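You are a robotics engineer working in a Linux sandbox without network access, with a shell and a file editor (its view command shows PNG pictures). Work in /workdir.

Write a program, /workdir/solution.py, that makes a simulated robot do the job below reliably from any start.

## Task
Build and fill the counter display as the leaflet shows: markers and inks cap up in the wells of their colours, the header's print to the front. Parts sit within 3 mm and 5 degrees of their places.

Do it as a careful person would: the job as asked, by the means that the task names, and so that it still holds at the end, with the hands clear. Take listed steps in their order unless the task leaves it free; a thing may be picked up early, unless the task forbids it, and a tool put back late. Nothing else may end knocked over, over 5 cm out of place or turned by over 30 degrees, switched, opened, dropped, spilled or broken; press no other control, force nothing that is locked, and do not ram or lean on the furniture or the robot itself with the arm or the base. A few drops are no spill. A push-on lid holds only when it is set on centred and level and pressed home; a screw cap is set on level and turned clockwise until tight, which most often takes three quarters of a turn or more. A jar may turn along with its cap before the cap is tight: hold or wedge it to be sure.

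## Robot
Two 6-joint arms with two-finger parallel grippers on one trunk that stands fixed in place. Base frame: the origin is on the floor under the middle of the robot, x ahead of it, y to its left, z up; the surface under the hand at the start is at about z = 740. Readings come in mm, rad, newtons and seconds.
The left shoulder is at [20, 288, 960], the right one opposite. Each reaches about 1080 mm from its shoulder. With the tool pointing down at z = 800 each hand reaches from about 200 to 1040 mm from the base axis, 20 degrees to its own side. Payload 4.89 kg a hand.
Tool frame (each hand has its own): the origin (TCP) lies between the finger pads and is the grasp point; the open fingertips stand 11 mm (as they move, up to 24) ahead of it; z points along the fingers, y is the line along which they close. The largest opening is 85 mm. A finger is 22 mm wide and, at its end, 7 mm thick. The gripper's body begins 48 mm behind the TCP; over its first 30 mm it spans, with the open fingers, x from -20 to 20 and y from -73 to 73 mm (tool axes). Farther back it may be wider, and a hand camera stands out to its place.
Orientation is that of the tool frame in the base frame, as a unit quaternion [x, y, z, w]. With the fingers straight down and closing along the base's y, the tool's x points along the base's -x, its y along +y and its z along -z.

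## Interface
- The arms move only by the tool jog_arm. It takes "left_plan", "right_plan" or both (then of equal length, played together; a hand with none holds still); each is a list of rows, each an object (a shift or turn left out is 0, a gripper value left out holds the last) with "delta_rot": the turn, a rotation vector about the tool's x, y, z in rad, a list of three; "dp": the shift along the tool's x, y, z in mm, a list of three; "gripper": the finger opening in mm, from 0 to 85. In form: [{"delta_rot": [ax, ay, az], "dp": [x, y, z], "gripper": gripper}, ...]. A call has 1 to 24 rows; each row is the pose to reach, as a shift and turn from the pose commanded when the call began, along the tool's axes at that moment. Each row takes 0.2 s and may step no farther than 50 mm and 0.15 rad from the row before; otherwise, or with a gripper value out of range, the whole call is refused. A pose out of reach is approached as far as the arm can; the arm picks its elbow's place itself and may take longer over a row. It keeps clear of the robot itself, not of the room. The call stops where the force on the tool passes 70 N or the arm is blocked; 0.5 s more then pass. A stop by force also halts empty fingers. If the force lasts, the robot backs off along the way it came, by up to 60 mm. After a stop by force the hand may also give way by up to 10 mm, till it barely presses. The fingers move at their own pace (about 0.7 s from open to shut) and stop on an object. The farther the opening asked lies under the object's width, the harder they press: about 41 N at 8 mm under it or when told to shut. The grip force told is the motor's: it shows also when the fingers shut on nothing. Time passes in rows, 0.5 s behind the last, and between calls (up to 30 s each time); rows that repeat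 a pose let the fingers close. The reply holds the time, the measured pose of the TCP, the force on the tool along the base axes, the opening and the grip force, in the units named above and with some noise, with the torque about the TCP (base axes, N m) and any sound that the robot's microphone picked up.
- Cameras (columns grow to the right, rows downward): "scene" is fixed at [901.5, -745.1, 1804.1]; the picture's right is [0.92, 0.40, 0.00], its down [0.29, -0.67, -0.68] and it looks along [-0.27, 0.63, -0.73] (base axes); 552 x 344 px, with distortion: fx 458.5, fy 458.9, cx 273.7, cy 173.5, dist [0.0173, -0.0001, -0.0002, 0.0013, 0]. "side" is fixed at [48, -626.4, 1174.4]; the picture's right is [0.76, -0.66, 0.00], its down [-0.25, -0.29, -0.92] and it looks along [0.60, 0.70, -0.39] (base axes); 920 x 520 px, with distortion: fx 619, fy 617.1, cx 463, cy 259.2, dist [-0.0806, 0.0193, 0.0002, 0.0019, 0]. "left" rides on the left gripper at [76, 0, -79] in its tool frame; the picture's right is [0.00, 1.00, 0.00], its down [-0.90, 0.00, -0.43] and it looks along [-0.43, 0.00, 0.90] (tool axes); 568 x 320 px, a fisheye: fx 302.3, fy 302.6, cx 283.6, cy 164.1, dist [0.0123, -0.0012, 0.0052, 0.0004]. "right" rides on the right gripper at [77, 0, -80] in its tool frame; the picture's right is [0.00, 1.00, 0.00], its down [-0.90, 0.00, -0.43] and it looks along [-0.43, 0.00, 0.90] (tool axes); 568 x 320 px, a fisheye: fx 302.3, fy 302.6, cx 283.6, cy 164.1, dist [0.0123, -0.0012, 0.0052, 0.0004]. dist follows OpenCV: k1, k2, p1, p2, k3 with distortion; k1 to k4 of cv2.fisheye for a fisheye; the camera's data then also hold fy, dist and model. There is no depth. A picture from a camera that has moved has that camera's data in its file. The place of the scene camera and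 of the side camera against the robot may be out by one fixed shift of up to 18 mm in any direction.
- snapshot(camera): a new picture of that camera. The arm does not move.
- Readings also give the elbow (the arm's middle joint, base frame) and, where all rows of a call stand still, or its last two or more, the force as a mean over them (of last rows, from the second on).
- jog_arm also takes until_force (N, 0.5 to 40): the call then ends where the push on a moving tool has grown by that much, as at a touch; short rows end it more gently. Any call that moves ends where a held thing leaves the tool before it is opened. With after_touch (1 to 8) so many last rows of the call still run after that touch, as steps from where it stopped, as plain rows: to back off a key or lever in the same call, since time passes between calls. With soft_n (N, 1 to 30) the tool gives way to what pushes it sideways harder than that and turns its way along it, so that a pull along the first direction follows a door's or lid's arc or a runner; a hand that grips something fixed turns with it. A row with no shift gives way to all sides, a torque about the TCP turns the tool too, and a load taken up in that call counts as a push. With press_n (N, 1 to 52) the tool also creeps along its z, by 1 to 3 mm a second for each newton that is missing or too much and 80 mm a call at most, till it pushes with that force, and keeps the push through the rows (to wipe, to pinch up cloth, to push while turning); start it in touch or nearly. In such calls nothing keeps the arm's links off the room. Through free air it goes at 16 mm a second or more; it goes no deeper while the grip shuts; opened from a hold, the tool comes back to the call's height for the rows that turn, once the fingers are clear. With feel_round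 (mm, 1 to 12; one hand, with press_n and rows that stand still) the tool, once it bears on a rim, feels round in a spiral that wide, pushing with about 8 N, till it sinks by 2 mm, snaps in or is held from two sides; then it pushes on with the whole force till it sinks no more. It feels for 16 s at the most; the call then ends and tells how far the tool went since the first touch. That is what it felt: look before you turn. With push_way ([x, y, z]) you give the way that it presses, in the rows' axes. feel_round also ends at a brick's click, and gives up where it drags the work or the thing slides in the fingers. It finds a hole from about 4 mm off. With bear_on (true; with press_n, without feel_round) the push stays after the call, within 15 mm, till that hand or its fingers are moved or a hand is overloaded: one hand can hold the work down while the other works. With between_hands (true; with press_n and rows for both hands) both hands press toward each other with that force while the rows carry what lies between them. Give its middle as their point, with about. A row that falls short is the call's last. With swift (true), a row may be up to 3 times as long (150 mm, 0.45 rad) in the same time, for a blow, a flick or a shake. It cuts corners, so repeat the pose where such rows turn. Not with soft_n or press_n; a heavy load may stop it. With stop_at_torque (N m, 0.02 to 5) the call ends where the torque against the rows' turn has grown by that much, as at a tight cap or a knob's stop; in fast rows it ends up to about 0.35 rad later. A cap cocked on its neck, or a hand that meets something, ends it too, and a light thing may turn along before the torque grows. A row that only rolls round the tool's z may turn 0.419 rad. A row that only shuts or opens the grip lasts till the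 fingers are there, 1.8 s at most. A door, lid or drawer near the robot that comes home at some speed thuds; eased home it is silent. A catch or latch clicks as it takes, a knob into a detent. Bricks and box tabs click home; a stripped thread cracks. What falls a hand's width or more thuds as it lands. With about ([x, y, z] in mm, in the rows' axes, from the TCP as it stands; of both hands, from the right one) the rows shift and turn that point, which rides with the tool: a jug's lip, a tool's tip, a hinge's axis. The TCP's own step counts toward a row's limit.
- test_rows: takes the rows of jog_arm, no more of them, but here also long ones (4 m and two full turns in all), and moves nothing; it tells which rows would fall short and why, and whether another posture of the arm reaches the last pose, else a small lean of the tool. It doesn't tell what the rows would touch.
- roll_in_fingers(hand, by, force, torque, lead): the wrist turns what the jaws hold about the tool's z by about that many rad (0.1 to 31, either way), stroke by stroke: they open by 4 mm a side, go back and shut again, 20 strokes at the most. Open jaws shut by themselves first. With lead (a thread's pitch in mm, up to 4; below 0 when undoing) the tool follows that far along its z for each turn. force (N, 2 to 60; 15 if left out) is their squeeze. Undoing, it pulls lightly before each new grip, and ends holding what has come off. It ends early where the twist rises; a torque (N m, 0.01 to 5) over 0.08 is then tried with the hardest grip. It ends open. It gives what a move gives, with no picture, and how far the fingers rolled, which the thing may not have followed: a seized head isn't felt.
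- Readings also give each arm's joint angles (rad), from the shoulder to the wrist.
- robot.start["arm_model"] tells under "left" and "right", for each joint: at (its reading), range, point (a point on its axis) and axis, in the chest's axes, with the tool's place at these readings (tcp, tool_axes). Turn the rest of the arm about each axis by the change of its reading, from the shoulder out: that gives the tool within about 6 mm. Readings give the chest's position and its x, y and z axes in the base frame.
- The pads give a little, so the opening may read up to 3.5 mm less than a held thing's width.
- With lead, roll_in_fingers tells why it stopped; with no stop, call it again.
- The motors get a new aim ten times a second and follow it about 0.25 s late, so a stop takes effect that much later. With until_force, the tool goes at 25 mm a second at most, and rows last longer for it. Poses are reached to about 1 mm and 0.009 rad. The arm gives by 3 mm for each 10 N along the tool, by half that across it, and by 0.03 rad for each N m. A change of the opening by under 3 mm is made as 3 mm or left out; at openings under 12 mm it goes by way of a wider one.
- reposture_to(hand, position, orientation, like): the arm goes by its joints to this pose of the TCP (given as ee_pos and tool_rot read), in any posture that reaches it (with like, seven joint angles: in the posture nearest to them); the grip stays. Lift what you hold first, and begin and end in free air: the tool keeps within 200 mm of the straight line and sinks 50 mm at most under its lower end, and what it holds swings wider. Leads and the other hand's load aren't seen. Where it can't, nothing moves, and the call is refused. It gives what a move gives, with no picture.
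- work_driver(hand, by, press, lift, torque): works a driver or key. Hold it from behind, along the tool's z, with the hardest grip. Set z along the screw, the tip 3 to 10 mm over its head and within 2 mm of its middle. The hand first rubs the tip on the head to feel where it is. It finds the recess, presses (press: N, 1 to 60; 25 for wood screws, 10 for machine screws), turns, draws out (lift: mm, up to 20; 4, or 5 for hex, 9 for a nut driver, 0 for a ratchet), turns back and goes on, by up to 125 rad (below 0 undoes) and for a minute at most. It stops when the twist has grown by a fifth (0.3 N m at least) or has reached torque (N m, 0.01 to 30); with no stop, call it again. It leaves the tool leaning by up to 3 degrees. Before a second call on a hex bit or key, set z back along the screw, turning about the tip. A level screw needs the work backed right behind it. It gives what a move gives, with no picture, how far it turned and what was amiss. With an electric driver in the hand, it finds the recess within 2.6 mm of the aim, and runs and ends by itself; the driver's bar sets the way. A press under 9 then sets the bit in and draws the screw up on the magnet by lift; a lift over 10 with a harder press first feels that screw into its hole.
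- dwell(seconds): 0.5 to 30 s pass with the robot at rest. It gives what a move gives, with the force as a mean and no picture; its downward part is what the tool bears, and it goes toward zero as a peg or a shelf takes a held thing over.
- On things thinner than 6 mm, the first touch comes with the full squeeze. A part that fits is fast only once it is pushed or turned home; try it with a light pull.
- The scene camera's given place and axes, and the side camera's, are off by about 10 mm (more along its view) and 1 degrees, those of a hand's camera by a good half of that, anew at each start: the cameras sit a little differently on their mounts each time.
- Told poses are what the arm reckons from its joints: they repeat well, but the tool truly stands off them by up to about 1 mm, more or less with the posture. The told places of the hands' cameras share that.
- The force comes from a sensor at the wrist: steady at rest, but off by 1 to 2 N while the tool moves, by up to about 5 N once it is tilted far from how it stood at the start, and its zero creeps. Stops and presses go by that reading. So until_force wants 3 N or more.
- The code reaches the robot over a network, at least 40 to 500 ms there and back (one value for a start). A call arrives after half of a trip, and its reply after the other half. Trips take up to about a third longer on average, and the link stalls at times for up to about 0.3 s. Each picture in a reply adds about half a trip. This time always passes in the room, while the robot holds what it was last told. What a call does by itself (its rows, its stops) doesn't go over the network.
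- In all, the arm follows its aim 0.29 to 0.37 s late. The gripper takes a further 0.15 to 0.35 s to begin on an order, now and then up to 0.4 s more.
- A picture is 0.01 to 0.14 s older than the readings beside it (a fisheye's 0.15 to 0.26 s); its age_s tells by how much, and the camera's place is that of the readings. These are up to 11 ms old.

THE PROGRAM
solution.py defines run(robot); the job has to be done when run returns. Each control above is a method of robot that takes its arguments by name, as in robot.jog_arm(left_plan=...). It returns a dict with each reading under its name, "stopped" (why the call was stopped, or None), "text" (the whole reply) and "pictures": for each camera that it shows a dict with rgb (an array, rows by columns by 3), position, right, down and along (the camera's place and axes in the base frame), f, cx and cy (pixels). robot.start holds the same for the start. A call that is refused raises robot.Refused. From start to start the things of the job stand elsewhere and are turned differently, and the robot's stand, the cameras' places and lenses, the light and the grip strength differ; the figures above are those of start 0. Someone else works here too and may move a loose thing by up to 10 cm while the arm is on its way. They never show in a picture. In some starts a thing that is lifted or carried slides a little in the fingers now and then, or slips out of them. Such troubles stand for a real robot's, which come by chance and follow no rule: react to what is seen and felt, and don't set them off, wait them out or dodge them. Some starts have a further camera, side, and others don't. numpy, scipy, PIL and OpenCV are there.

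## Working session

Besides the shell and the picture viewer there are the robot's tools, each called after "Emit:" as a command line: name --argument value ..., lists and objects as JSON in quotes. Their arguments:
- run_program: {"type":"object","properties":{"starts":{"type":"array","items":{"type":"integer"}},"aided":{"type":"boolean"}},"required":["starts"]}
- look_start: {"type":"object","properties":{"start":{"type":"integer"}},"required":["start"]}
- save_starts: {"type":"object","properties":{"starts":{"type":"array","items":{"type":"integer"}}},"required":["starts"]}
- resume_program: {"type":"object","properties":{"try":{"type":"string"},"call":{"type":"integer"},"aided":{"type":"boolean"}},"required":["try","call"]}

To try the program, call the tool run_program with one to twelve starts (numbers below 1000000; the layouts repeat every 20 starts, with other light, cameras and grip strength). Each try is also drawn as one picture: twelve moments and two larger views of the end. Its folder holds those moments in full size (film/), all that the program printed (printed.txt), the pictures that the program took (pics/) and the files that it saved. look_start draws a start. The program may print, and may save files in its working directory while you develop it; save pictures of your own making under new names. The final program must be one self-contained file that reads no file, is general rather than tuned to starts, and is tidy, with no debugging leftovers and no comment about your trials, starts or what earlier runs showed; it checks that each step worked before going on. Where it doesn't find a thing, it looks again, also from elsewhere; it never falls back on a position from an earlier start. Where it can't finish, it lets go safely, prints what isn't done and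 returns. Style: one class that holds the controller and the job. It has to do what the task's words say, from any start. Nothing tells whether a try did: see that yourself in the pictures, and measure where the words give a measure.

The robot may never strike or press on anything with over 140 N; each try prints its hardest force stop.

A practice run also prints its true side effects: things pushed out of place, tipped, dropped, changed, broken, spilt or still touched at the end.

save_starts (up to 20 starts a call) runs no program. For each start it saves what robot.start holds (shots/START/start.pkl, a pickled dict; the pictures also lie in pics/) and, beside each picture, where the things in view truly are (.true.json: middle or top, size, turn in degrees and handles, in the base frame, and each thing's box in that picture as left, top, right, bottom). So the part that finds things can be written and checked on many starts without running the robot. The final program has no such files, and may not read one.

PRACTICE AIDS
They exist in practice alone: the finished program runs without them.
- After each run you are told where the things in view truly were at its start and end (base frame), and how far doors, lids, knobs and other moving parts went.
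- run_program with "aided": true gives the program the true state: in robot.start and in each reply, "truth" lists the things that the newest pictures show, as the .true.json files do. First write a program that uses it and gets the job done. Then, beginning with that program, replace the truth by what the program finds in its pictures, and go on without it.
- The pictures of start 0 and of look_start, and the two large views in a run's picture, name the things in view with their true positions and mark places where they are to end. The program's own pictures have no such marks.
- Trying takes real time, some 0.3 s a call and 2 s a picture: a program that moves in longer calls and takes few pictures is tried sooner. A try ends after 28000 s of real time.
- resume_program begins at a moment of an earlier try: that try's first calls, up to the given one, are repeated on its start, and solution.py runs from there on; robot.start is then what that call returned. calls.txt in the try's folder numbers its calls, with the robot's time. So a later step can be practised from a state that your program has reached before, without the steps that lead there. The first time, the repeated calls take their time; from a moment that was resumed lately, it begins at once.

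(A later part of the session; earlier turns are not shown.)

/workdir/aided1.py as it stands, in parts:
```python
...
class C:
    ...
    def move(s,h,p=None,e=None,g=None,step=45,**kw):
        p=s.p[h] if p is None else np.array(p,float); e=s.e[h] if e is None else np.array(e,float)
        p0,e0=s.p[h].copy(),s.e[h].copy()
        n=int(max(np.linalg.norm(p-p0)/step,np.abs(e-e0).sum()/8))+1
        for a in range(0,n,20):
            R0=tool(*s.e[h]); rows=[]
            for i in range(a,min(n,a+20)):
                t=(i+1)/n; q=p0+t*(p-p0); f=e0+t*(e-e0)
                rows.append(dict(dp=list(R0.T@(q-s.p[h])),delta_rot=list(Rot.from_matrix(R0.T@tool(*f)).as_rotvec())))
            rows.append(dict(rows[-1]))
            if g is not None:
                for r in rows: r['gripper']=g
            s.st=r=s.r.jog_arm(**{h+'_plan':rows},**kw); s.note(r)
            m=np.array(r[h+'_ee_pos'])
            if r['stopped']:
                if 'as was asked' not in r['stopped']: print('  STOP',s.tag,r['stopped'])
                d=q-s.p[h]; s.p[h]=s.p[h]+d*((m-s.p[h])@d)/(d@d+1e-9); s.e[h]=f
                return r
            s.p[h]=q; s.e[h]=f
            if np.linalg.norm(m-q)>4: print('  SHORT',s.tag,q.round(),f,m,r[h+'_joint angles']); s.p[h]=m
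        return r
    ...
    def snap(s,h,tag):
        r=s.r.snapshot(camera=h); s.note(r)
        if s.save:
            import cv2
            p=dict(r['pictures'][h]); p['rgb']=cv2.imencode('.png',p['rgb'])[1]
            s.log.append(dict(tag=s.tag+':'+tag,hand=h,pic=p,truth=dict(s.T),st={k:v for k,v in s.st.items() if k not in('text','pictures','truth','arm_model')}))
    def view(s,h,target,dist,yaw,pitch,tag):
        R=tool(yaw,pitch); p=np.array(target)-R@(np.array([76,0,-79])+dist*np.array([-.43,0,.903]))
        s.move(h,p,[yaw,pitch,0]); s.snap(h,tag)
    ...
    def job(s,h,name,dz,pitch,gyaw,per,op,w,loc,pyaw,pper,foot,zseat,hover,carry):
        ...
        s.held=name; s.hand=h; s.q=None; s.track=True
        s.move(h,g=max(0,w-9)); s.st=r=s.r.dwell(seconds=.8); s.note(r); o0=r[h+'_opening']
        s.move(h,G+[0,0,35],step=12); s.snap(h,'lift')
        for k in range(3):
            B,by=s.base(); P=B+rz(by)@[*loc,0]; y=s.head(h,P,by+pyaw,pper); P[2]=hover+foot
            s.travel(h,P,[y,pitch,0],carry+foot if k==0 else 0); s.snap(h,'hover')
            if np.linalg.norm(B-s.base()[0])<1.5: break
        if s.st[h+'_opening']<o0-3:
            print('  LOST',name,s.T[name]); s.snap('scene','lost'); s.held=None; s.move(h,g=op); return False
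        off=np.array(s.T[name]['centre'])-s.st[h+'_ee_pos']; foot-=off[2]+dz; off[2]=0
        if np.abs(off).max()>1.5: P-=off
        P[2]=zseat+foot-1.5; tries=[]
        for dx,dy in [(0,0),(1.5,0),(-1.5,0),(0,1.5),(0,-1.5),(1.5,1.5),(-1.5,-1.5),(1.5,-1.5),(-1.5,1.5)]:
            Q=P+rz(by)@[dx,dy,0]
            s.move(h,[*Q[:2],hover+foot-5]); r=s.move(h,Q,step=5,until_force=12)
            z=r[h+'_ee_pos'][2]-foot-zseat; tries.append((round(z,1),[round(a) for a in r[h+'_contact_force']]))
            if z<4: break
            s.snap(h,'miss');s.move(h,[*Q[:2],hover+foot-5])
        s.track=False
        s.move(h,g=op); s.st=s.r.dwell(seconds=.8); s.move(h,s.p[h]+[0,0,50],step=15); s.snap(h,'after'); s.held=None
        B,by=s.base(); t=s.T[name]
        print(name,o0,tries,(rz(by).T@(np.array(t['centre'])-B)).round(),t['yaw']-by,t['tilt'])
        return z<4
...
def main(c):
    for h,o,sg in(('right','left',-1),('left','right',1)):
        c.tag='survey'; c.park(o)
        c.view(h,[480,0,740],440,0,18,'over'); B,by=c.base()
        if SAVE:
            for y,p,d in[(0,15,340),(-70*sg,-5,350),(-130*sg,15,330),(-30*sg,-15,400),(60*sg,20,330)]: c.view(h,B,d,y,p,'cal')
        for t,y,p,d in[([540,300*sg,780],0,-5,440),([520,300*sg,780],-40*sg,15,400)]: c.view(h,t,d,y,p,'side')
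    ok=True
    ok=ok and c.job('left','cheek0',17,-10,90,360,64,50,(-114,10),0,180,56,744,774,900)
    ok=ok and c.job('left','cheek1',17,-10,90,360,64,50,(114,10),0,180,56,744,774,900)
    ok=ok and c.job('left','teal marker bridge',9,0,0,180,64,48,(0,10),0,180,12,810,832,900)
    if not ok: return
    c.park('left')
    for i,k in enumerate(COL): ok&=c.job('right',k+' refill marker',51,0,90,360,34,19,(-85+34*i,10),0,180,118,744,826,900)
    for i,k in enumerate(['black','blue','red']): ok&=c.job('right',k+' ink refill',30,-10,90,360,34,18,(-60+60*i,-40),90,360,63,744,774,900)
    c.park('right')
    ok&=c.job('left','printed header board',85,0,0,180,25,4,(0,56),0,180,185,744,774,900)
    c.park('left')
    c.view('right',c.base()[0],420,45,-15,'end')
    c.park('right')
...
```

View /workdir/runs/006_start0/film.png

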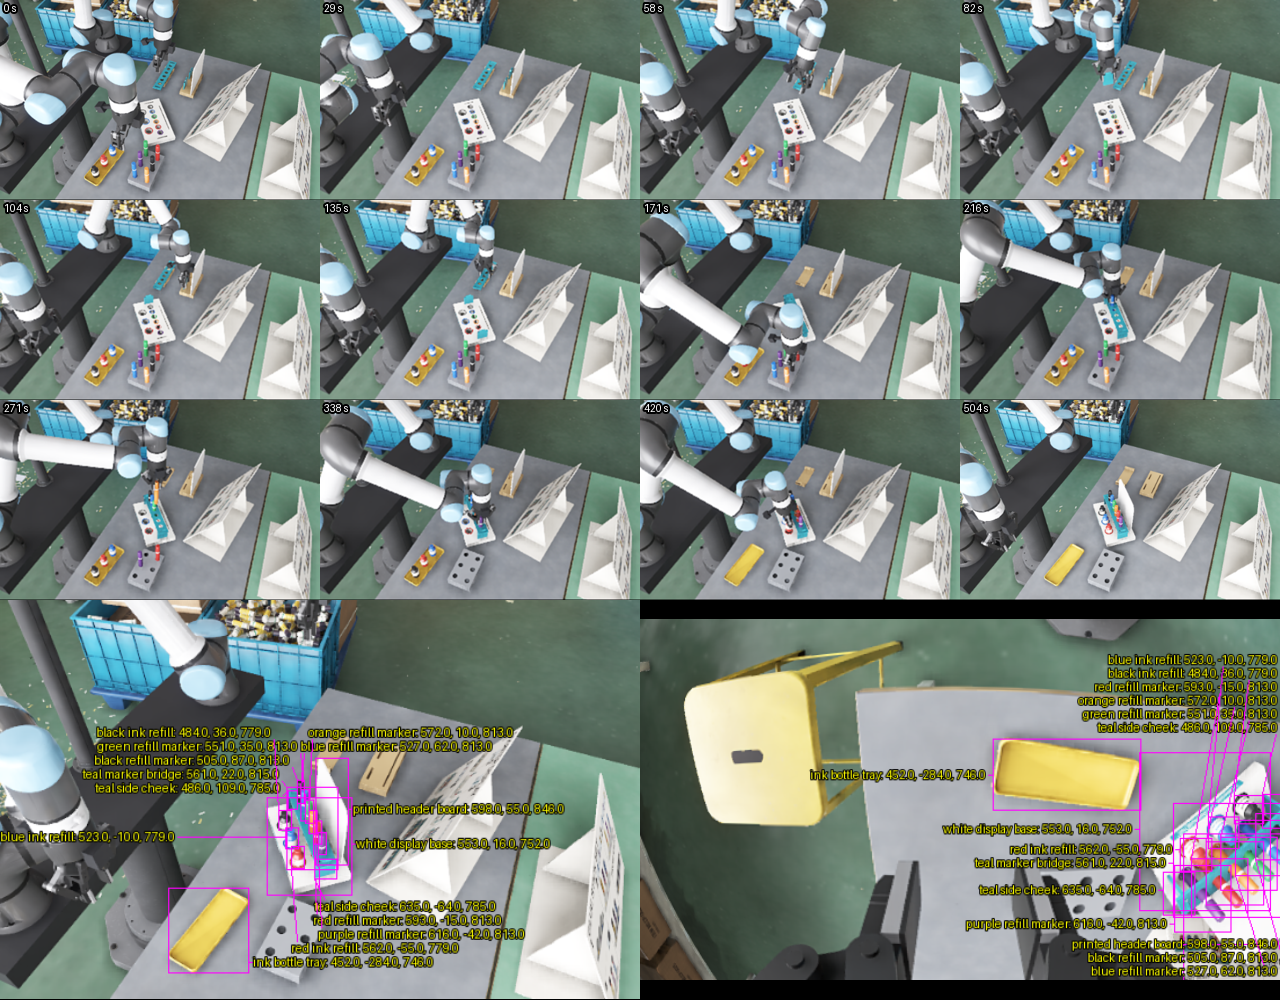

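```bash
cd /workdir; python3 - <<'E'
s=open('aided1.py').read()
s=s.replace(",744,774,",",746,774,").replace("12,810,832","12,812,834").replace("118,744,826","118,746,828")
s=s.replace("k+' ink refill',30,-10,90,360,34,18,(-60+60*i,-40),90,360,63,","k+' ink refill',20,-15,90,360,46,30,(-60+60*i,-40),90,360,53,")
s=s.replace("np.linalg.norm(m-q)>4","np.linalg.norm(m-q)>6").replace("tries.append((round(z,1),[round(a) for a in r[h+'_contact_force']]))","tries.append(round(float(z),1))")
s=s.replace("print('  LOST',name,s.T[name]); s.snap('scene','lost');","print('  LOST',name,s.T[name]); s.snap('scene','lost'); s.view(h,s.T[name]['centre'],400,0,10,'lost'); print('  lies',s.T[name]);")
s=s.replace("""    ok=ok and c.job('left','cheek0',17,-10,90,360,64,50,(-114,10),0,180,56,""","""    ok=ok and c.job('left','cheek0',17,-10,90,360,64,50,(-114,10),0,180,56,""")
open('aided1.py','w').write(s)
E
cp aided1.py solution.py
```

```text
(no output)
```

Emit:
run_program --starts '[1,2,3,4,9,17]' --aided true

```text
start 1: the program ran to its end; ended at 476 s after 327 calls; force stops 0; side effects: none; picture: runs/007_start1/film.png
truly, at the start (base frame, mm): white display base middle [459.0, -69.0, 752.0], turned 91.0 degrees; teal side cheek middle [570.0, 295.0, 783.0], turned -90.0 degrees; teal side cheek middle [570.0, 205.0, 783.0], turned -90.0 degrees; printed header board middle [618.0, 250.0, 844.0], turned -90.0 degrees; teal marker bridge middle [430.0, 255.0, 759.0], turned -90.0 degrees; black refill marker middle [612.0, -340.0, 811.0], turned -90.0 degrees; blue refill marker middle [557.0, -395.0, 811.0], turned -90.0 degrees; green refill marker middle [557.0, -285.0, 811.0], turned -90.0 degrees; orange refill marker middle [612.0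, -395.0, 811.0], turned -90.0 degrees; red refill marker middle [612.0, -285.0, 811.0], turned -90.0 degrees; purple refill marker middle [557.0, -340.0, 811.0], turned -90.0 degrees; black ink refill middle [466.0, -386.0, 777.0], turned -63.0 degrees; blue ink refill middle [411.0, -279.0, 777.0], turned -63.0 degrees; red ink refill middle [439.0, -332.0, 777.0], turned -63.0 degrees; leaflet middle [771.0, -175.0, 873.0], turned -82.0 degrees; ink bottle tray middle [439.0, -332.0, 746.0], turned -63.0 degrees
truly, at the end (base frame, mm): white display base middle [459.0, -69.0, 752.0], turned 91.0 degrees; teal side cheek middle [451.0, -183.0, 785.0], turned -179.0 degrees; teal side cheek middle [447.0, 45.0, 785.0], turned -179.0 degrees; printed header board middle [402.0, -70.0, 846.0], turned -89.0 degrees; teal marker bridge middle [449.0, -69.0, 815.0], turned -89.0 degrees; black refill marker middle [451.0, -153.0, 813.0], turned 1.0 degrees; blue refill marker middle [450.0, -120.0, 813.0], turned 7.0 degrees; green refill marker middle [449.0, -86.0, 813.0], turned -13.0 degrees; orange refill marker middle [448.0, -52.0, 813.0], turned -6.0 degrees; red refill marker middle [448.0, -17.0, 813.0], turned -15.0 degrees; purple refill marker middle [448.0, 16.0, 813.0], turned 1.0 degrees; black ink refill middle [501.0, -128.0, 779.0], turned 90.0 degrees; blue ink refill middle [499.0, -68.0, 779.0], turned 91.0 degrees; red ink refill middle [497.0, -8.0, 779.0], turned 91.0 degrees; ink bottle tray middle [439.0, -332.0, 746.0], turned -63.0 degrees
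  SLIP cheek0 74.9 cheek0 [ 3.2 -0.4 17.1  0. ] [ 3.3  0.  20.5  0. ] 50.2 [570.0, 295.0, 936.0] -90.0 None
cheek0 50.2 [-0.6] [-114.   10.   21.] -270.0 0
  SLIP cheek1 108.3 cheek1 [ 3.1 -0.2 17.   0. ] [ 3.5 -0.5 20.2  0. ] 50.2 [447.0, 45.0, 810.0] -179.0 None
cheek1 50.2 [0.6] [114.  10.  21.] -270.0 0
teal marker bridge 47.5 [0.1] [ 0.  9. 51.] -180.0 0
black refill marker 18.8 [-0.1] [-84.   9.  50.] -90.0 0
blue refill marker 18.8 [0.7] [-51.  10.  49.] -84.0 0
green refill marker 18.8 [0.4] [-17.  10.  50.] -104.0 0
orange refill marker 18.8 [0.3] [17. 11. 49.] -97.0 0
red refill marker 18.8 [0.3] [52. 10. 50.] -106.0 0
purple refill marker 18.8 [0.9] [85. 11. 50.] -90.0 0
black ink refill 30.0 [0.2] [-60. -41.  15.] -1.0 0
blue ink refill 30.0 [0.3] [  0. -40.  15.] 0.0 0
red ink refill 30.0 [0.1] [ 60. -39.  15.] 0.0 0
printed header board 4.0 [15.1, 0.4] [-0. 57. 82.] -180.0 1

start 2: the program ran to its end; ended at 521 s after 325 calls; force stops 0; side effects: none; picture: runs/007_start2/film.png
truly, at the start (base frame, mm): white display base middle [525.0, -81.0, 752.0], turned 127.0 degrees; teal side cheek middle [620.0, 295.0, 783.0], turned -90.0 degrees; teal side cheek middle [620.0, 205.0, 783.0], turned -90.0 degrees; printed header board middle [668.0, 250.0, 844.0], turned -90.0 degrees; teal marker bridge middle [480.0, 255.0, 759.0], turned -90.0 degrees; black refill marker middle [662.0, -340.0, 811.0], turned -90.0 degrees; blue refill marker middle [607.0, -395.0, 811.0], turned -90.0 degrees; green refill marker middle [607.0, -285.0, 811.0], turned -90.0 degrees; orange refill marker middle [662.0, -395.0, 811.0], turned -90.0 degrees; red refill marker middle [662.0, -285.0, 811.0], turned -90.0 degrees; purple refill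 marker middle [607.0, -340.0, 811.0], turned -90.0 degrees; black ink refill middle [495.0, -457.0, 777.0], turned -87.0 degrees; blue ink refill middle [490.0, -337.0, 777.0], turned -87.0 degrees; red ink refill middle [492.0, -397.0, 777.0], turned -87.0 degrees; ink bottle tray middle [492.0, -397.0, 746.0], turned -87.0 degrees; leaflet middle [873.0, 15.0, 873.0], turned -94.0 degrees
truly, at the end (base frame, mm): white display base middle [525.0, -81.0, 752.0], turned 127.0 degrees; teal side cheek middle [586.0, -178.0, 785.0], turned -143.0 degrees; teal side cheek middle [448.0, 4.0, 785.0], turned -143.0 degrees; printed header board middle [479.0, -115.0, 846.0], turned -53.0 degrees; teal marker bridge middle [517.0, -88.0, 815.0], turned -53.0 degrees; black refill marker middle [569.0, -155.0, 813.0], turned -143.0 degrees; blue refill marker middle [549.0, -128.0, 813.0], turned -157.0 degrees; green refill marker middle [528.0, -101.0, 813.0], turned -150.0 degrees; orange refill marker middle [507.0, -75.0, 813.0], turned -143.0 degrees; red refill marker middle [487.0, -47.0, 813.0], turned -143.0 degrees; purple refill marker middle [466.0, -20.0, 813.0], turned -134.0 degrees; black ink refill middle [593.0, -106.0, 779.0], turned 126.0 degrees; blue ink refill middle [557.0, -58.0, 779.0], turned 121.0 degrees; red ink refill middle [521.0, -10.0, 779.0], turned 131.0 degrees; ink bottle tray middle [492.0, -397.0, 746.0], turned -87.0 degrees
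cheek0 50.0 [-0.1] [-114.   10.   21.] -270.0 0
cheek1 50.0 [0.1] [114.  10.  21.] -270.0 0
teal marker bridge 47.5 [0.0] [-1. 11. 51.] -180.0 0
black refill marker 18.9 [0.1] [-86.   9.  49.] -270.0 0
blue refill marker 18.9 [0.6] [-52.   9.  50.] -284.0 0
green refill marker 18.9 [0.0] [-17.  10.  50.] -277.0 1
orange refill marker 18.9 [0.8] [16. 11. 50.] -270.0 0
red refill marker 18.9 [0.7] [51. 11. 50.] -270.0 0
purple refill marker 18.9 [1.0] [84. 10. 50.] -261.0 0
  SLIP black ink refill 381.4 black ink refill [ 5.  -0.1 19.6  0. ] [ 3.  -0.2 19.4  0. ] 30.0 [592.0, -106.0, 934.0] 126.0 None
black ink refill 30.0 [0.7] [-61. -39.  15.] -1.0 0
blue ink refill 30.0 [0.1] [ -1. -39.  15.] -6.0 0
red ink refill 30.0 [0.3] [ 59. -40.  15.] 4.0 0
printed header board 4.1 [14.2, 0.2] [ 1. 57. 82.] -180.0 1

start 3: the program ran to its end; ended at 579 s after 322 calls; force stops 0; side effects: none; picture: runs/007_start3/film.png
truly, at the start (base frame, mm): white display base middle [588.0, -49.0, 752.0], turned -167.0 degrees; teal side cheek middle [670.0, 245.0, 783.0], turned -90.0 degrees; teal side cheek middle [670.0, 155.0, 783.0], turned -90.0 degrees; printed header board middle [718.0, 200.0, 844.0], turned -90.0 degrees; teal marker bridge middle [530.0, 205.0, 759.0], turned -90.0 degrees; black refill marker middle [713.0, -390.0, 811.0], turned -90.0 degrees; blue refill marker middle [658.0, -445.0, 811.0], turned -90.0 degrees; green refill marker middle [658.0, -335.0, 811.0], turned -90.0 degrees; orange refill marker middle [713.0, -445.0, 811.0], turned -90.0 degrees; red refill marker middle [713.0, -335.0, 811.0], turned -90.0 degrees; purple refill marker middle [658.0, -390.0, 811.0], turned -90.0 degrees; black ink refill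 middle [578.0, -380.0, 777.0], turned -53.0 degrees; blue ink refill middle [506.0, -284.0, 777.0], turned -53.0 degrees; red ink refill middle [542.0, -332.0, 777.0], turned -53.0 degrees; ink bottle tray middle [542.0, -332.0, 746.0], turned -53.0 degrees; leaflet middle [909.0, -76.0, 873.0], turned -86.0 degrees
truly, at the end (base frame, mm): white display base middle [588.0, -49.0, 752.0], turned -167.0 degrees; teal side cheek middle [701.0, -34.0, 785.0], turned -77.0 degrees; teal side cheek middle [479.0, -84.0, 785.0], turned -77.0 degrees; printed header board middle [601.0, -107.0, 846.0], turned 13.0 degrees; teal marker bridge middle [591.0, -59.0, 815.0], turned 13.0 degrees; black refill marker middle [673.0, -40.0, 813.0], turned -77.0 degrees; blue refill marker middle [639.0, -47.0, 813.0], turned -77.0 degrees; green refill marker middle [606.0, -55.0, 813.0], turned -86.0 degrees; orange refill marker middle [573.0, -63.0, 813.0], turned -77.0 degrees; red refill marker middle [540.0, -70.0, 813.0], turned -77.0 degrees; purple refill marker middle [507.0, -78.0, 813.0], turned -68.0 degrees; black ink refill middle [637.0, 2.0, 779.0], turned -167.0 degrees; blue ink refill middle [579.0, -11.0, 779.0], turned -167.0 degrees; red ink refill middle [520.0, -24.0, 779.0], turned -167.0 degrees; ink bottle tray middle [542.0, -332.0, 746.0], turned -53.0 degrees
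cheek0 50.0 [0.1] [-113.   11.   21.] 90.0 0
cheek1 50.0 [0.6] [114.  10.  21.] 90.0 0
teal marker bridge 48.0 [0.6] [-1. 10. 51.] 180.0 0
black refill marker 18.8 [0.6] [-85.  10.  49.] 90.0 0
blue refill marker 18.8 [0.8] [-50.  10.  49.] 90.0 0
green refill marker 18.8 [1.1] [-16.  10.  49.] 81.0 0
orange refill marker 18.8 [0.3] [18. 10. 49.] 90.0 0
red refill marker 18.8 [0.6] [51. 10. 49.] 90.0 0
purple refill marker 18.8 [0.2] [85. 10. 49.] 99.0 0
black ink refill 30.0 [0.2] [-59. -39.  15.] 0.0 0
blue ink refill 30.0 [0.0] [  0. -39.  15.] 0.0 0
red ink refill 30.0 [0.1] [ 61. -40.  15.] 0.0 0
printed header board 4.0 [0.2] [ 0. 59. 82.] 180.0 2

start 4: the program crashed; ended at 542 s after 347 calls; force stops 13, the hardest at 95 N; side effects: display header on the floor; picture: runs/007_start4/film.png
truly, at the start (base frame, mm): white display base middle [429.0, -118.0, 752.0], turned 8.0 degrees; teal side cheek middle [470.0, 245.0, 783.0], turned -90.0 degrees; teal side cheek middle [470.0, 155.0, 783.0], turned -90.0 degrees; printed header board middle [518.0, 200.0, 844.0], turned -90.0 degrees; teal marker bridge middle [330.0, 205.0, 759.0], turned -90.0 degrees; black refill marker middle [513.0, -390.0, 811.0], turned -90.0 degrees; blue refill marker middle [458.0, -445.0, 811.0], turned -90.0 degrees; green refill marker middle [458.0, -335.0, 811.0], turned -90.0 degrees; orange refill marker middle [513.0, -445.0, 811.0], turned -90.0 degrees; red refill marker middle [513.0, -335.0, 811.0], turned -90.0 degrees; purple refill marker middle [458.0, -390.0, 811.0], turned -90.0 degrees; black ink refill middle [352.0, -450.0, 777.0], turned -97.0 degrees; blue ink refill middle [367.0, -331.0, 777.0], turned -97.0 degrees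; red ink refill middle [359.0, -391.0, 777.0], turned -97.0 degrees; ink bottle tray middle [359.0, -391.0, 746.0], turned -97.0 degrees; leaflet middle [759.0, -150.0, 873.0], turned -96.0 degrees
truly, at the end (base frame, mm): white display base middle [426.0, 16.0, 752.0], turned -16.0 degrees; teal side cheek middle [254.0, 68.0, 743.0], turned -100.0 degrees; teal side cheek middle [538.0, -5.0, 785.0], turned -105.0 degrees; printed header board middle [861.0, 1066.0, 2.0], turned -25.0 degrees; teal marker bridge middle [435.0, 316.0, 765.0], turned -136.0 degrees; black refill marker middle [483.0, 383.0, 760.0], turned 75.0 degrees; blue refill marker middle [444.0, 376.0, 758.0], turned -171.0 degrees; green refill marker middle [422.0, 125.0, 764.0], turned 137.0 degrees; orange refill marker middle [399.0, 339.0, 758.0], turned -157.0 degrees; red refill marker middle [320.0, 449.0, 749.0], turned -149.0 degrees; purple refill marker middle [498.0, -51.0, 773.0], turned -179.0 degrees; black ink refill middle [352.0, -450.0, 777.0], turned -97.0 degrees; blue ink refill middle [367.0, -331.0, 777.0], turned -97.0 degrees; red ink refill middle [359.0, -391.0, 777.0], turned -97.0 degrees; ink bottle tray middle [359.0, -391.0, 746.0], turned -97.0 degrees
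.0 tilt 80
  SLIP red ink refill 515.2 red ink refill [762.5 154.2  17.3   0. ] [720.3 165.3 -65.    0. ] 35.3 [359.0, -391.0, 777.0] -97.0 None
  MOVED red ink refill 517.3 printed header board [ 0.  0. -7.] 0.0 tilt 90
  SLIP red ink refill 517.3 red ink refill [720.3 165.3 -65.    0. ] [713.8 165.9 -88.3   0. ] 35.3 [359.0, -391.0, 777.0] -97.0 None
red ink refill 21.2 [15.1, 21.6, 27.5, 38.5, 49.5, 69.1, 111.2, -0.4] [  48. -410.   13.] -81.0 0
  SHORT red ink refill [ 599.  311. 1080.] [ 74. -15.   0.] [ 605.2  315.3 1013.8] [0.742, 1.215, 0.0, 0.019, 1.365, 1.405, -0.714]
  SHORT red ink refill [ 380. -430. 1080.] [0. 0. 0.] [ 520.9 -454.4 1122.7] [-0.333, -0.091, 0.0, 1.703, 1.587, 1.635, -0.515]
  SHORT red ink refill [ 380. -430. 1080.] [0. 0. 0.] [ 376.2 -456.9 1085.9] [-0.494, -0.469, 0.0, 2.066, 1.583, 1.639, -0.675]
  SHORT printed header board [ 861. 1066.  980.] [-25.   0.   0.] [765.4 943.1 997.2] [-0.792, 1.196, 0.0, 0.054, 1.251, 1.566, -1.143]
  SHORT printed header board [ 861. 1066.  157.] [-25.   0.   0.] [794.4 988.  699.8] [-0.805, 1.574, 0.0, 0.042, 1.625, 1.569, -1.154]
  SHORT printed header board [ 861. 1066.  112.] [-25.   0.   0.] [794.5 988.5 688.3] [-0.805, 1.599, 0.0, 0.019, 1.628, 1.567, -1.154]
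  SHORT printed header board [ 812. 1009.  532.] [-25.   0.   0.] [794.8 989.1 673.3] [-0.805, 1.618, 0.0, 0.019, 1.655, 1.567, -1.155]
Traceback (most recent call last):
  File "solution.py", line 111, in run
    try: main(c)
         ~~~~^^^
  File "solution.py", line 130, in main
    ok&=c.job('left','printed header board',85,0,0,180,25,4,(0,56),0,180,185,746,774,900)
        ~~~~~^^^^^^^^^^^^^^^^^^^^^^^^^^^^^^^^^^^^^^^^^^^^^^^^^^^^^^^^^^^^^^^^^^^^^^^^^^^^
  File "solution.py", line 84, in job
    s.move(h,G+[0,0,25]); s.move(h,G,step=8,until_force=8); s.snap(h,'at')
                          ~~~~~~^^^^^^^^^^^^^^^^^^^^^^^^^^
  File "solution.py", line 45, in move
    s.st=r=s.r.jog_arm(**{h+'_plan':rows},**kw); s.note(r)
           ~~~~~~~~~~~^^^^^^^^^^^^^^^^^^^^^^^^^
Refused: row 1 steps farther than a row can; nothing moved

start 9: the program ran to its end; ended at 492 s after 345 calls; force stops 0; side effects: none; picture: runs/007_start9/film.png
truly, at the start (base frame, mm): white display base middle [425.0, 29.0, 752.0], turned 75.0 degrees; teal side cheek middle [520.0, 395.0, 783.0], turned -90.0 degrees; teal side cheek middle [520.0, 305.0, 783.0], turned -90.0 degrees; printed header board middle [568.0, 350.0, 844.0], turned -90.0 degrees; teal marker bridge middle [380.0, 355.0, 759.0], turned -90.0 degrees; black refill marker middle [562.0, -240.0, 811.0], turned -90.0 degrees; blue refill marker middle [507.0, -295.0, 811.0], turned -90.0 degrees; green refill marker middle [507.0, -185.0, 811.0], turned -90.0 degrees; orange refill marker middle [562.0, -295.0, 811.0], turned -90.0 degrees; red refill marker middle [562.0, -185.0, 811.0], turned -90.0 degrees; purple refill marker middle [507.0, -240.0, 811.0], turned -90.0 degrees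; black ink refill middle [407.0, -325.0, 777.0], turned -67.0 degrees; blue ink refill middle [361.0, -214.0, 777.0], turned -67.0 degrees; red ink refill middle [384.0, -269.0, 777.0], turned -67.0 degrees; ink bottle tray middle [384.0, -269.0, 746.0], turned -67.0 degrees; leaflet middle [767.0, -38.0, 873.0], turned -92.0 degrees
truly, at the end (base frame, mm): white display base middle [426.0, 29.0, 752.0], turned 75.0 degrees; teal side cheek middle [382.0, -77.0, 793.0], turned 165.0 degrees; teal side cheek middle [440.0, 144.0, 793.0], turned -15.0 degrees; printed header board middle [572.0, -16.0, 770.0], turned 81.0 degrees; teal marker bridge middle [406.0, 35.0, 822.0], turned 75.0 degrees; black refill marker middle [385.0, -46.0, 814.0], turned -3.0 degrees; blue refill marker middle [394.0, -15.0, 814.0], turned -26.0 degrees; green refill marker middle [402.0, 17.0, 814.0], turned -26.0 degrees; orange refill marker middle [411.0, 50.0, 814.0], turned -26.0 degrees; red refill marker middle [420.0, 83.0, 814.0], turned -26.0 degrees; purple refill marker middle [429.0, 116.0, 814.0], turned -26.0 degrees; black ink refill middle [448.0, -38.0, 779.0], turned 64.0 degrees; blue ink refill middle [464.0, 20.0, 779.0], turned 64.0 degrees; red ink refill middle [476.0, 76.0, 781.0], turned 64.0 degrees; ink bottle tray middle [384.0, -269.0, 746.0], turned -67.0 degrees
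20.] -1.0 tilt 1
  MOVED printed header board 461.5 red ink refill [-9.  2. 20.] -1.0 tilt 2
  SHORT printed header board [333.  54. 978.] [-105.    0.    0.] [333.1  53.1 971.6] [0.63, -0.045, 0.0, 2.072, 2.046, 1.566, -1.204]
  SLIP printed header board 463.9 printed header board [ 1.4 55.6 99.4 36. ] [ 1.1 57.8 97.4 37. ] 6.8 [389.0, 42.0, 879.0] 75.0 None
  MOVED printed header board 463.9 teal marker bridge [ 4. -1.  0.] 0.0 tilt 18
  MOVED printed header board 463.9 blue ink refill [ 1.  0. -5.] -5.0 tilt 1
  MOVED printed header board 468.6 red ink refill [ 0. -2. -5.] -4.0 tilt 4
  MOVED printed header board 469.9 white display base [ 2.  0. -7.] 0.0 tilt 0
  MOVED printed header board 469.9 cheek0 [ 5. -2. -4.] 0.0 tilt 11
  MOVED printed header board 469.9 cheek1 [ 4. -1. -4.] 0.0 tilt 12
  SLIP printed header board 469.9 printed header board [ 0.1 59.  97.8 38. ] [ 0.5 66.5 92.1 44. ] 7.2 [397.0, 38.0, 885.0] 75.0 stopped in row 3 (left hand): the force on the tool changed by as much as was asked; the commanded pose now lies on the row's line, as far along as the tool got
  MOVED printed header board 469.9 teal marker bridge [ 7. -2. -4.] 0.0 tilt 11
  MOVED printed header board 469.9 black refill marker [ 7. -2. -3.] 0.0 tilt 13
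  MOVED printed header board 469.9 blue refill marker [ 7. -2. -3.] 1.0 tilt 13
  MOVED printed header board 469.9 green refill marker [ 7. -2. -3.] 1.0 tilt 13
  MOVED printed header board 469.9 orange refill marker [ 7. -2. -3.] 0.0 tilt 13
  MOVED printed header board 469.9 red refill marker [ 7. -2. -3.] 1.0 tilt 13
  MOVED printed header board 469.9 purple refill marker [ 6. -2. -3.] 1.0 tilt 13
  MOVED printed header board 469.9 black ink refill [  5.  -1. -11.] 0.0 tilt 9
  MOVED printed header board 469.9 blue ink refill [  4.  -1. -11.] 0.0 tilt 9
  MOVED printed header board 469.9 red ink refill [  4.  -3. -11.] 0.0 tilt 9
  MOVED printed header board 472.2 black ink refill [-4.  1. -2.] 0.0 tilt 0
  MOVED printed header board 472.2 blue ink refill [-4.  1. -2.] 0.0 tilt 0
  SLIP printed header board 473.8 printed header board [ 0.4 67.6 90.2 44. ] [ -7.  251.4 182.3  73. ] 0.0 [571.0, -14.0, 770.0] 81.0 stopped in row 6 (left hand): the held thing left the tool; the commanded pose is now the measured one
  STOP printed header board stopped in row 6 (left hand): the held thing left the tool; the commanded pose is now the measured one
printed header board 4.0 [17.8, 21.1, 21.7, -1.7] [  -6. -153.    6.] 6.0 73

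start 17: the program ran to its end; ended at 591 s after 328 calls; force stops 0; side effects: none; picture: runs/007_start17/film.png
truly, at the start (base frame, mm): white display base middle [572.0, 41.0, 752.0], turned 115.0 degrees; teal side cheek middle [570.0, 395.0, 783.0], turned -90.0 degrees; teal side cheek middle [570.0, 305.0, 783.0], turned -90.0 degrees; printed header board middle [618.0, 350.0, 844.0], turned -90.0 degrees; teal marker bridge middle [430.0, 355.0, 759.0], turned -90.0 degrees; black refill marker middle [613.0, -240.0, 811.0], turned -90.0 degrees; blue refill marker middle [558.0, -295.0, 811.0], turned -90.0 degrees; green refill marker middle [558.0, -185.0, 811.0], turned -90.0 degrees; orange refill marker middle [613.0, -295.0, 811.0], turned -90.0 degrees; red refill marker middle [613.0, -185.0, 811.0], turned -90.0 degrees; purple refill marker middle [558.0, -240.0, 811.0], turned -90.0 degrees; black ink refill middle [448.0, -309.0, 777.0], turned -88.0 degrees; blue ink refill middle [444.0, -189.0, 777.0], turned -88.0 degrees; red ink refill middle [446.0, -249.0, 777.0], turned -88.0 degrees; ink bottle tray middle [446.0, -249.0, 746.0], turned -88.0 degrees; leaflet middle [829.0, -33.0, 873.0], turned -94.0 degrees
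truly, at the end (base frame, mm): white display base middle [572.0, 41.0, 752.0], turned 115.0 degrees; teal side cheek middle [611.0, -66.0, 785.0], turned -155.0 degrees; teal side cheek middle [515.0, 140.0, 785.0], turned -155.0 degrees; printed header board middle [524.0, 19.0, 846.0], turned 115.0 degrees; teal marker bridge middle [563.0, 36.0, 815.0], turned 115.0 degrees; black refill marker middle [598.0, -40.0, 813.0], turned -144.0 degrees; blue refill marker middle [585.0, -10.0, 813.0], turned -155.0 degrees; green refill marker middle [570.0, 21.0, 813.0], turned -155.0 degrees; orange refill marker middle [556.0, 53.0, 813.0], turned -155.0 degrees; red refill marker middle [542.0, 83.0, 813.0], turned -155.0 degrees; purple refill marker middle [528.0, 114.0, 813.0], turned -142.0 degrees; black ink refill middle [634.0, 3.0, 779.0], turned 103.0 degrees; blue ink refill middle [609.0, 58.0, 779.0], turned 108.0 degrees; red ink refill middle [583.0, 111.0, 779.0], turned 104.0 degrees; ink bottle tray middle [446.0, -249.0, 746.0], turned -88.0 degrees
cheek0 50.0 [0.4] [-113.   10.   21.] -270.0 0
cheek1 50.0 [-0.1] [114.  10.  21.] -270.0 0
teal marker bridge 48.0 [0.1] [-1. 10. 51.] 0.0 0
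black refill marker 18.8 [0.6] [-84.  11.  50.] -259.0 0
blue refill marker 18.8 [-0.1] [-52.  10.  50.] -270.0 1
green refill marker 18.8 [0.3] [-17.  10.  50.] -270.0 0
orange refill marker 18.8 [0.6] [18.  9. 49.] -270.0 0
red refill marker 18.8 [0.7] [51.  9. 50.] -270.0 0
purple refill marker 18.8 [0.1] [85.  9. 50.] -257.0 0
black ink refill 30.0 [0.0] [-61. -40.  15.] -12.0 0
blue ink refill 30.0 [0.4] [ -0. -41.  15.] -7.0 0
red ink refill 30.0 [0.8] [ 59. -40.  15.] -11.0 0
printed header board 4.0 [-0.5] [ 0. 53. 82.] 0.0 2
```

```bash
cd /workdir; head -24 runs/007_start4/printed.txt | cut -c1-230; echo; head -22 runs/007_start9/printed.txt | cut -c1-200; for s in 1 2 3 4 9 17; do grep -c . runs/007_start$s/printed.txt; done
```

```text
cheek0 50.0 [0.1] [-114.   10.   21.] -90.0 0
cheek1 50.0 [0.2] [114.   9.  21.] -90.0 0
teal marker bridge 47.7 [0.8] [ 0.  9. 51.] 0.0 0
black refill marker 18.9 [1.0] [-85.  11.  49.] -90.0 0
blue refill marker 18.9 [0.6] [-52.   9.  50.] -90.0 1
green refill marker 18.9 [0.2] [-17.  10.  49.] -90.0 0
orange refill marker 18.9 [1.3] [17. 11. 49.] -90.0 0
red refill marker 18.9 [0.0] [51. 10. 50.] -90.0 0
purple refill marker 18.9 [0.9] [85. 10. 50.] -90.0 0
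  SHORT black ink refill [ 352. -450.  867.] [ -7. -15.   0.] [ 351.5 -450.1  873. ] [-0.719, -0.553, 0.0, 2.772, 2.438, 1.424, -0.585]
  SHORT black ink refill [ 352. -450.  822.] [ -7. -15.   0.] [ 351.3 -449.8  871.9] [-0.719, -0.55, 0.0, 2.773, 2.443, 1.424, -0.585]
  SHORT black ink refill [ 352. -450.  797.] [ -7. -15.   0.] [ 351.3 -449.8  871.9] [-0.719, -0.55, 0.0, 2.773, 2.443, 1.424, -0.585]
  SHORT black ink refill [ 352. -450.  832.] [ -7. -15.   0.] [ 351.3 -449.8  871.9] [-0.719, -0.55, 0.0, 2.773, 2.443, 1.424, -0.585]
  SLIP black ink refill 383.6 black ink refill [24.  -0.1 91.8  0. ] [4.510e+01 1.000e-01 1.703e+02 0.000e+00] 21.2 [352.0, -450.0, 777.0] -97.0 None
  SLIP black ink refill 387.5 black ink refill [4.510e+01 1.000e-01 1.703e+02 0.000e+00] [313.4  63.   97.2   0. ] 21.2 [352.0, -450.0, 777.0] -97.0 None
  SLIP black ink refill 389.1 black ink refill [313.4  63.   97.2   0. ] [281.3  62.3 -24.1   0. ] 21.2 [352.0, -450.0, 777.0] -97.0 None
  MOVED black ink refill 392.1 white display base [ 24. 151.  49.] -28.0 tilt 50
  MOVED black ink refill 392.1 cheek0 [ 43. 227.  30.] -28.0 tilt 50
  MOVED black ink refill 392.1 cheek1 [ 30. 119.  29.] -29.0 tilt 55
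  MOVED black ink refill 392.1 teal marker bridge [ 52. 218.  21.] -37.0 tilt 68
  MOVED black ink refill 392.1 black refill marker [ 55. 253.  15.] -8.0 tilt 65
  MOVED black ink refill 392.1 blue refill marker [ 50. 225.  12.] -6.0 tilt 63
  MOVED black ink refill 392.1 green refill marker [ 47. 207.  13.] -22.0 tilt 61
  MOVED black ink refill 392.1 orange refill marker [ 45. 188.  13.] -13.0 tilt 60

cheek0 50.0 [17.3, -0.7] [-114.    9.   21.] 90.0 0
cheek1 50.0 [15.3, -0.7] [114.  10.  21.] -90.0 0
  SLIP teal marker bridge 144.7 teal marker bridge [-1.4  0.   8.7  0. ] [-1.   0.9 13.7  0. ] 48.0 [417.0, 30.0, 898.0] 75.0 None
teal marker bridge 47.6 [-0.2] [-0.  9. 51.] 0.0 0
black refill marker 18.8 [0.1] [-85.   9.  49.] -90.0 0
blue refill marker 18.8 [1.2] [-50.   9.  49.] -90.0 0
green refill marker 18.8 [0.3] [-17.  10.  50.] -90.0 0
orange refill marker 18.8 [1.1] [18.  9. 50.] -90.0 0
red refill marker 18.8 [0.6] [51. 10. 50.] -90.0 0
purple refill marker 18.8 [1.1] [85.  9. 50.] -90.0 0
black ink refill 30.0 [0.6] [-60. -40.  15.] -1.0 0
blue ink refill 30.0 [0.2] [  0. -40.  15.] 0.0 0
red ink refill 30.0 [0.8] [ 60. -40.  15.] 0.0 0
  SLIP printed header board 450.4 printed header board [-0.  -1.1 84.4  1. ] [  1.   -1.6 116.    1. ] 4.0 [569.0, 349.0, 847.0] -90.0 None
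  SLIP printed header board 456.9 printed header board [  0.9  -0.8 116.6   1. ] [  0.6  15.4 115.8   9. ] 4.8 [425.0, 111.0, 969.0] 114.0 None
  MOVED printed header board 456.9 purple refill marker [-4. -3.  1.] 0.0 tilt 5
  SLIP printed header board 458.8 printed header board [  0.6  15.4 115.8   9. ] [  1.2  22.4 113.9  14. ] 4.8 [394.0, 38.0, 971.0] 75.0 None
  MOVED printed header board 458.8 teal marker bridge [-4.  1.  1.] 0.0 tilt 3
  MOVED printed header board 458.8 blue refill marker [-6. -1.  0.] -3.0 tilt 6
  MOVED printed header board 458.8 green refill marker [-6. -1.  0.] -3.0 tilt 6
  MOVED printed header board 458.8 orange refill marker [-5. -1.  0.] -4.0 tilt 6
  MOVED printed header board 458.8 red refill marker [-6. -1.  0.] -4.0 tilt 7
15
14
13
186
72
13
```

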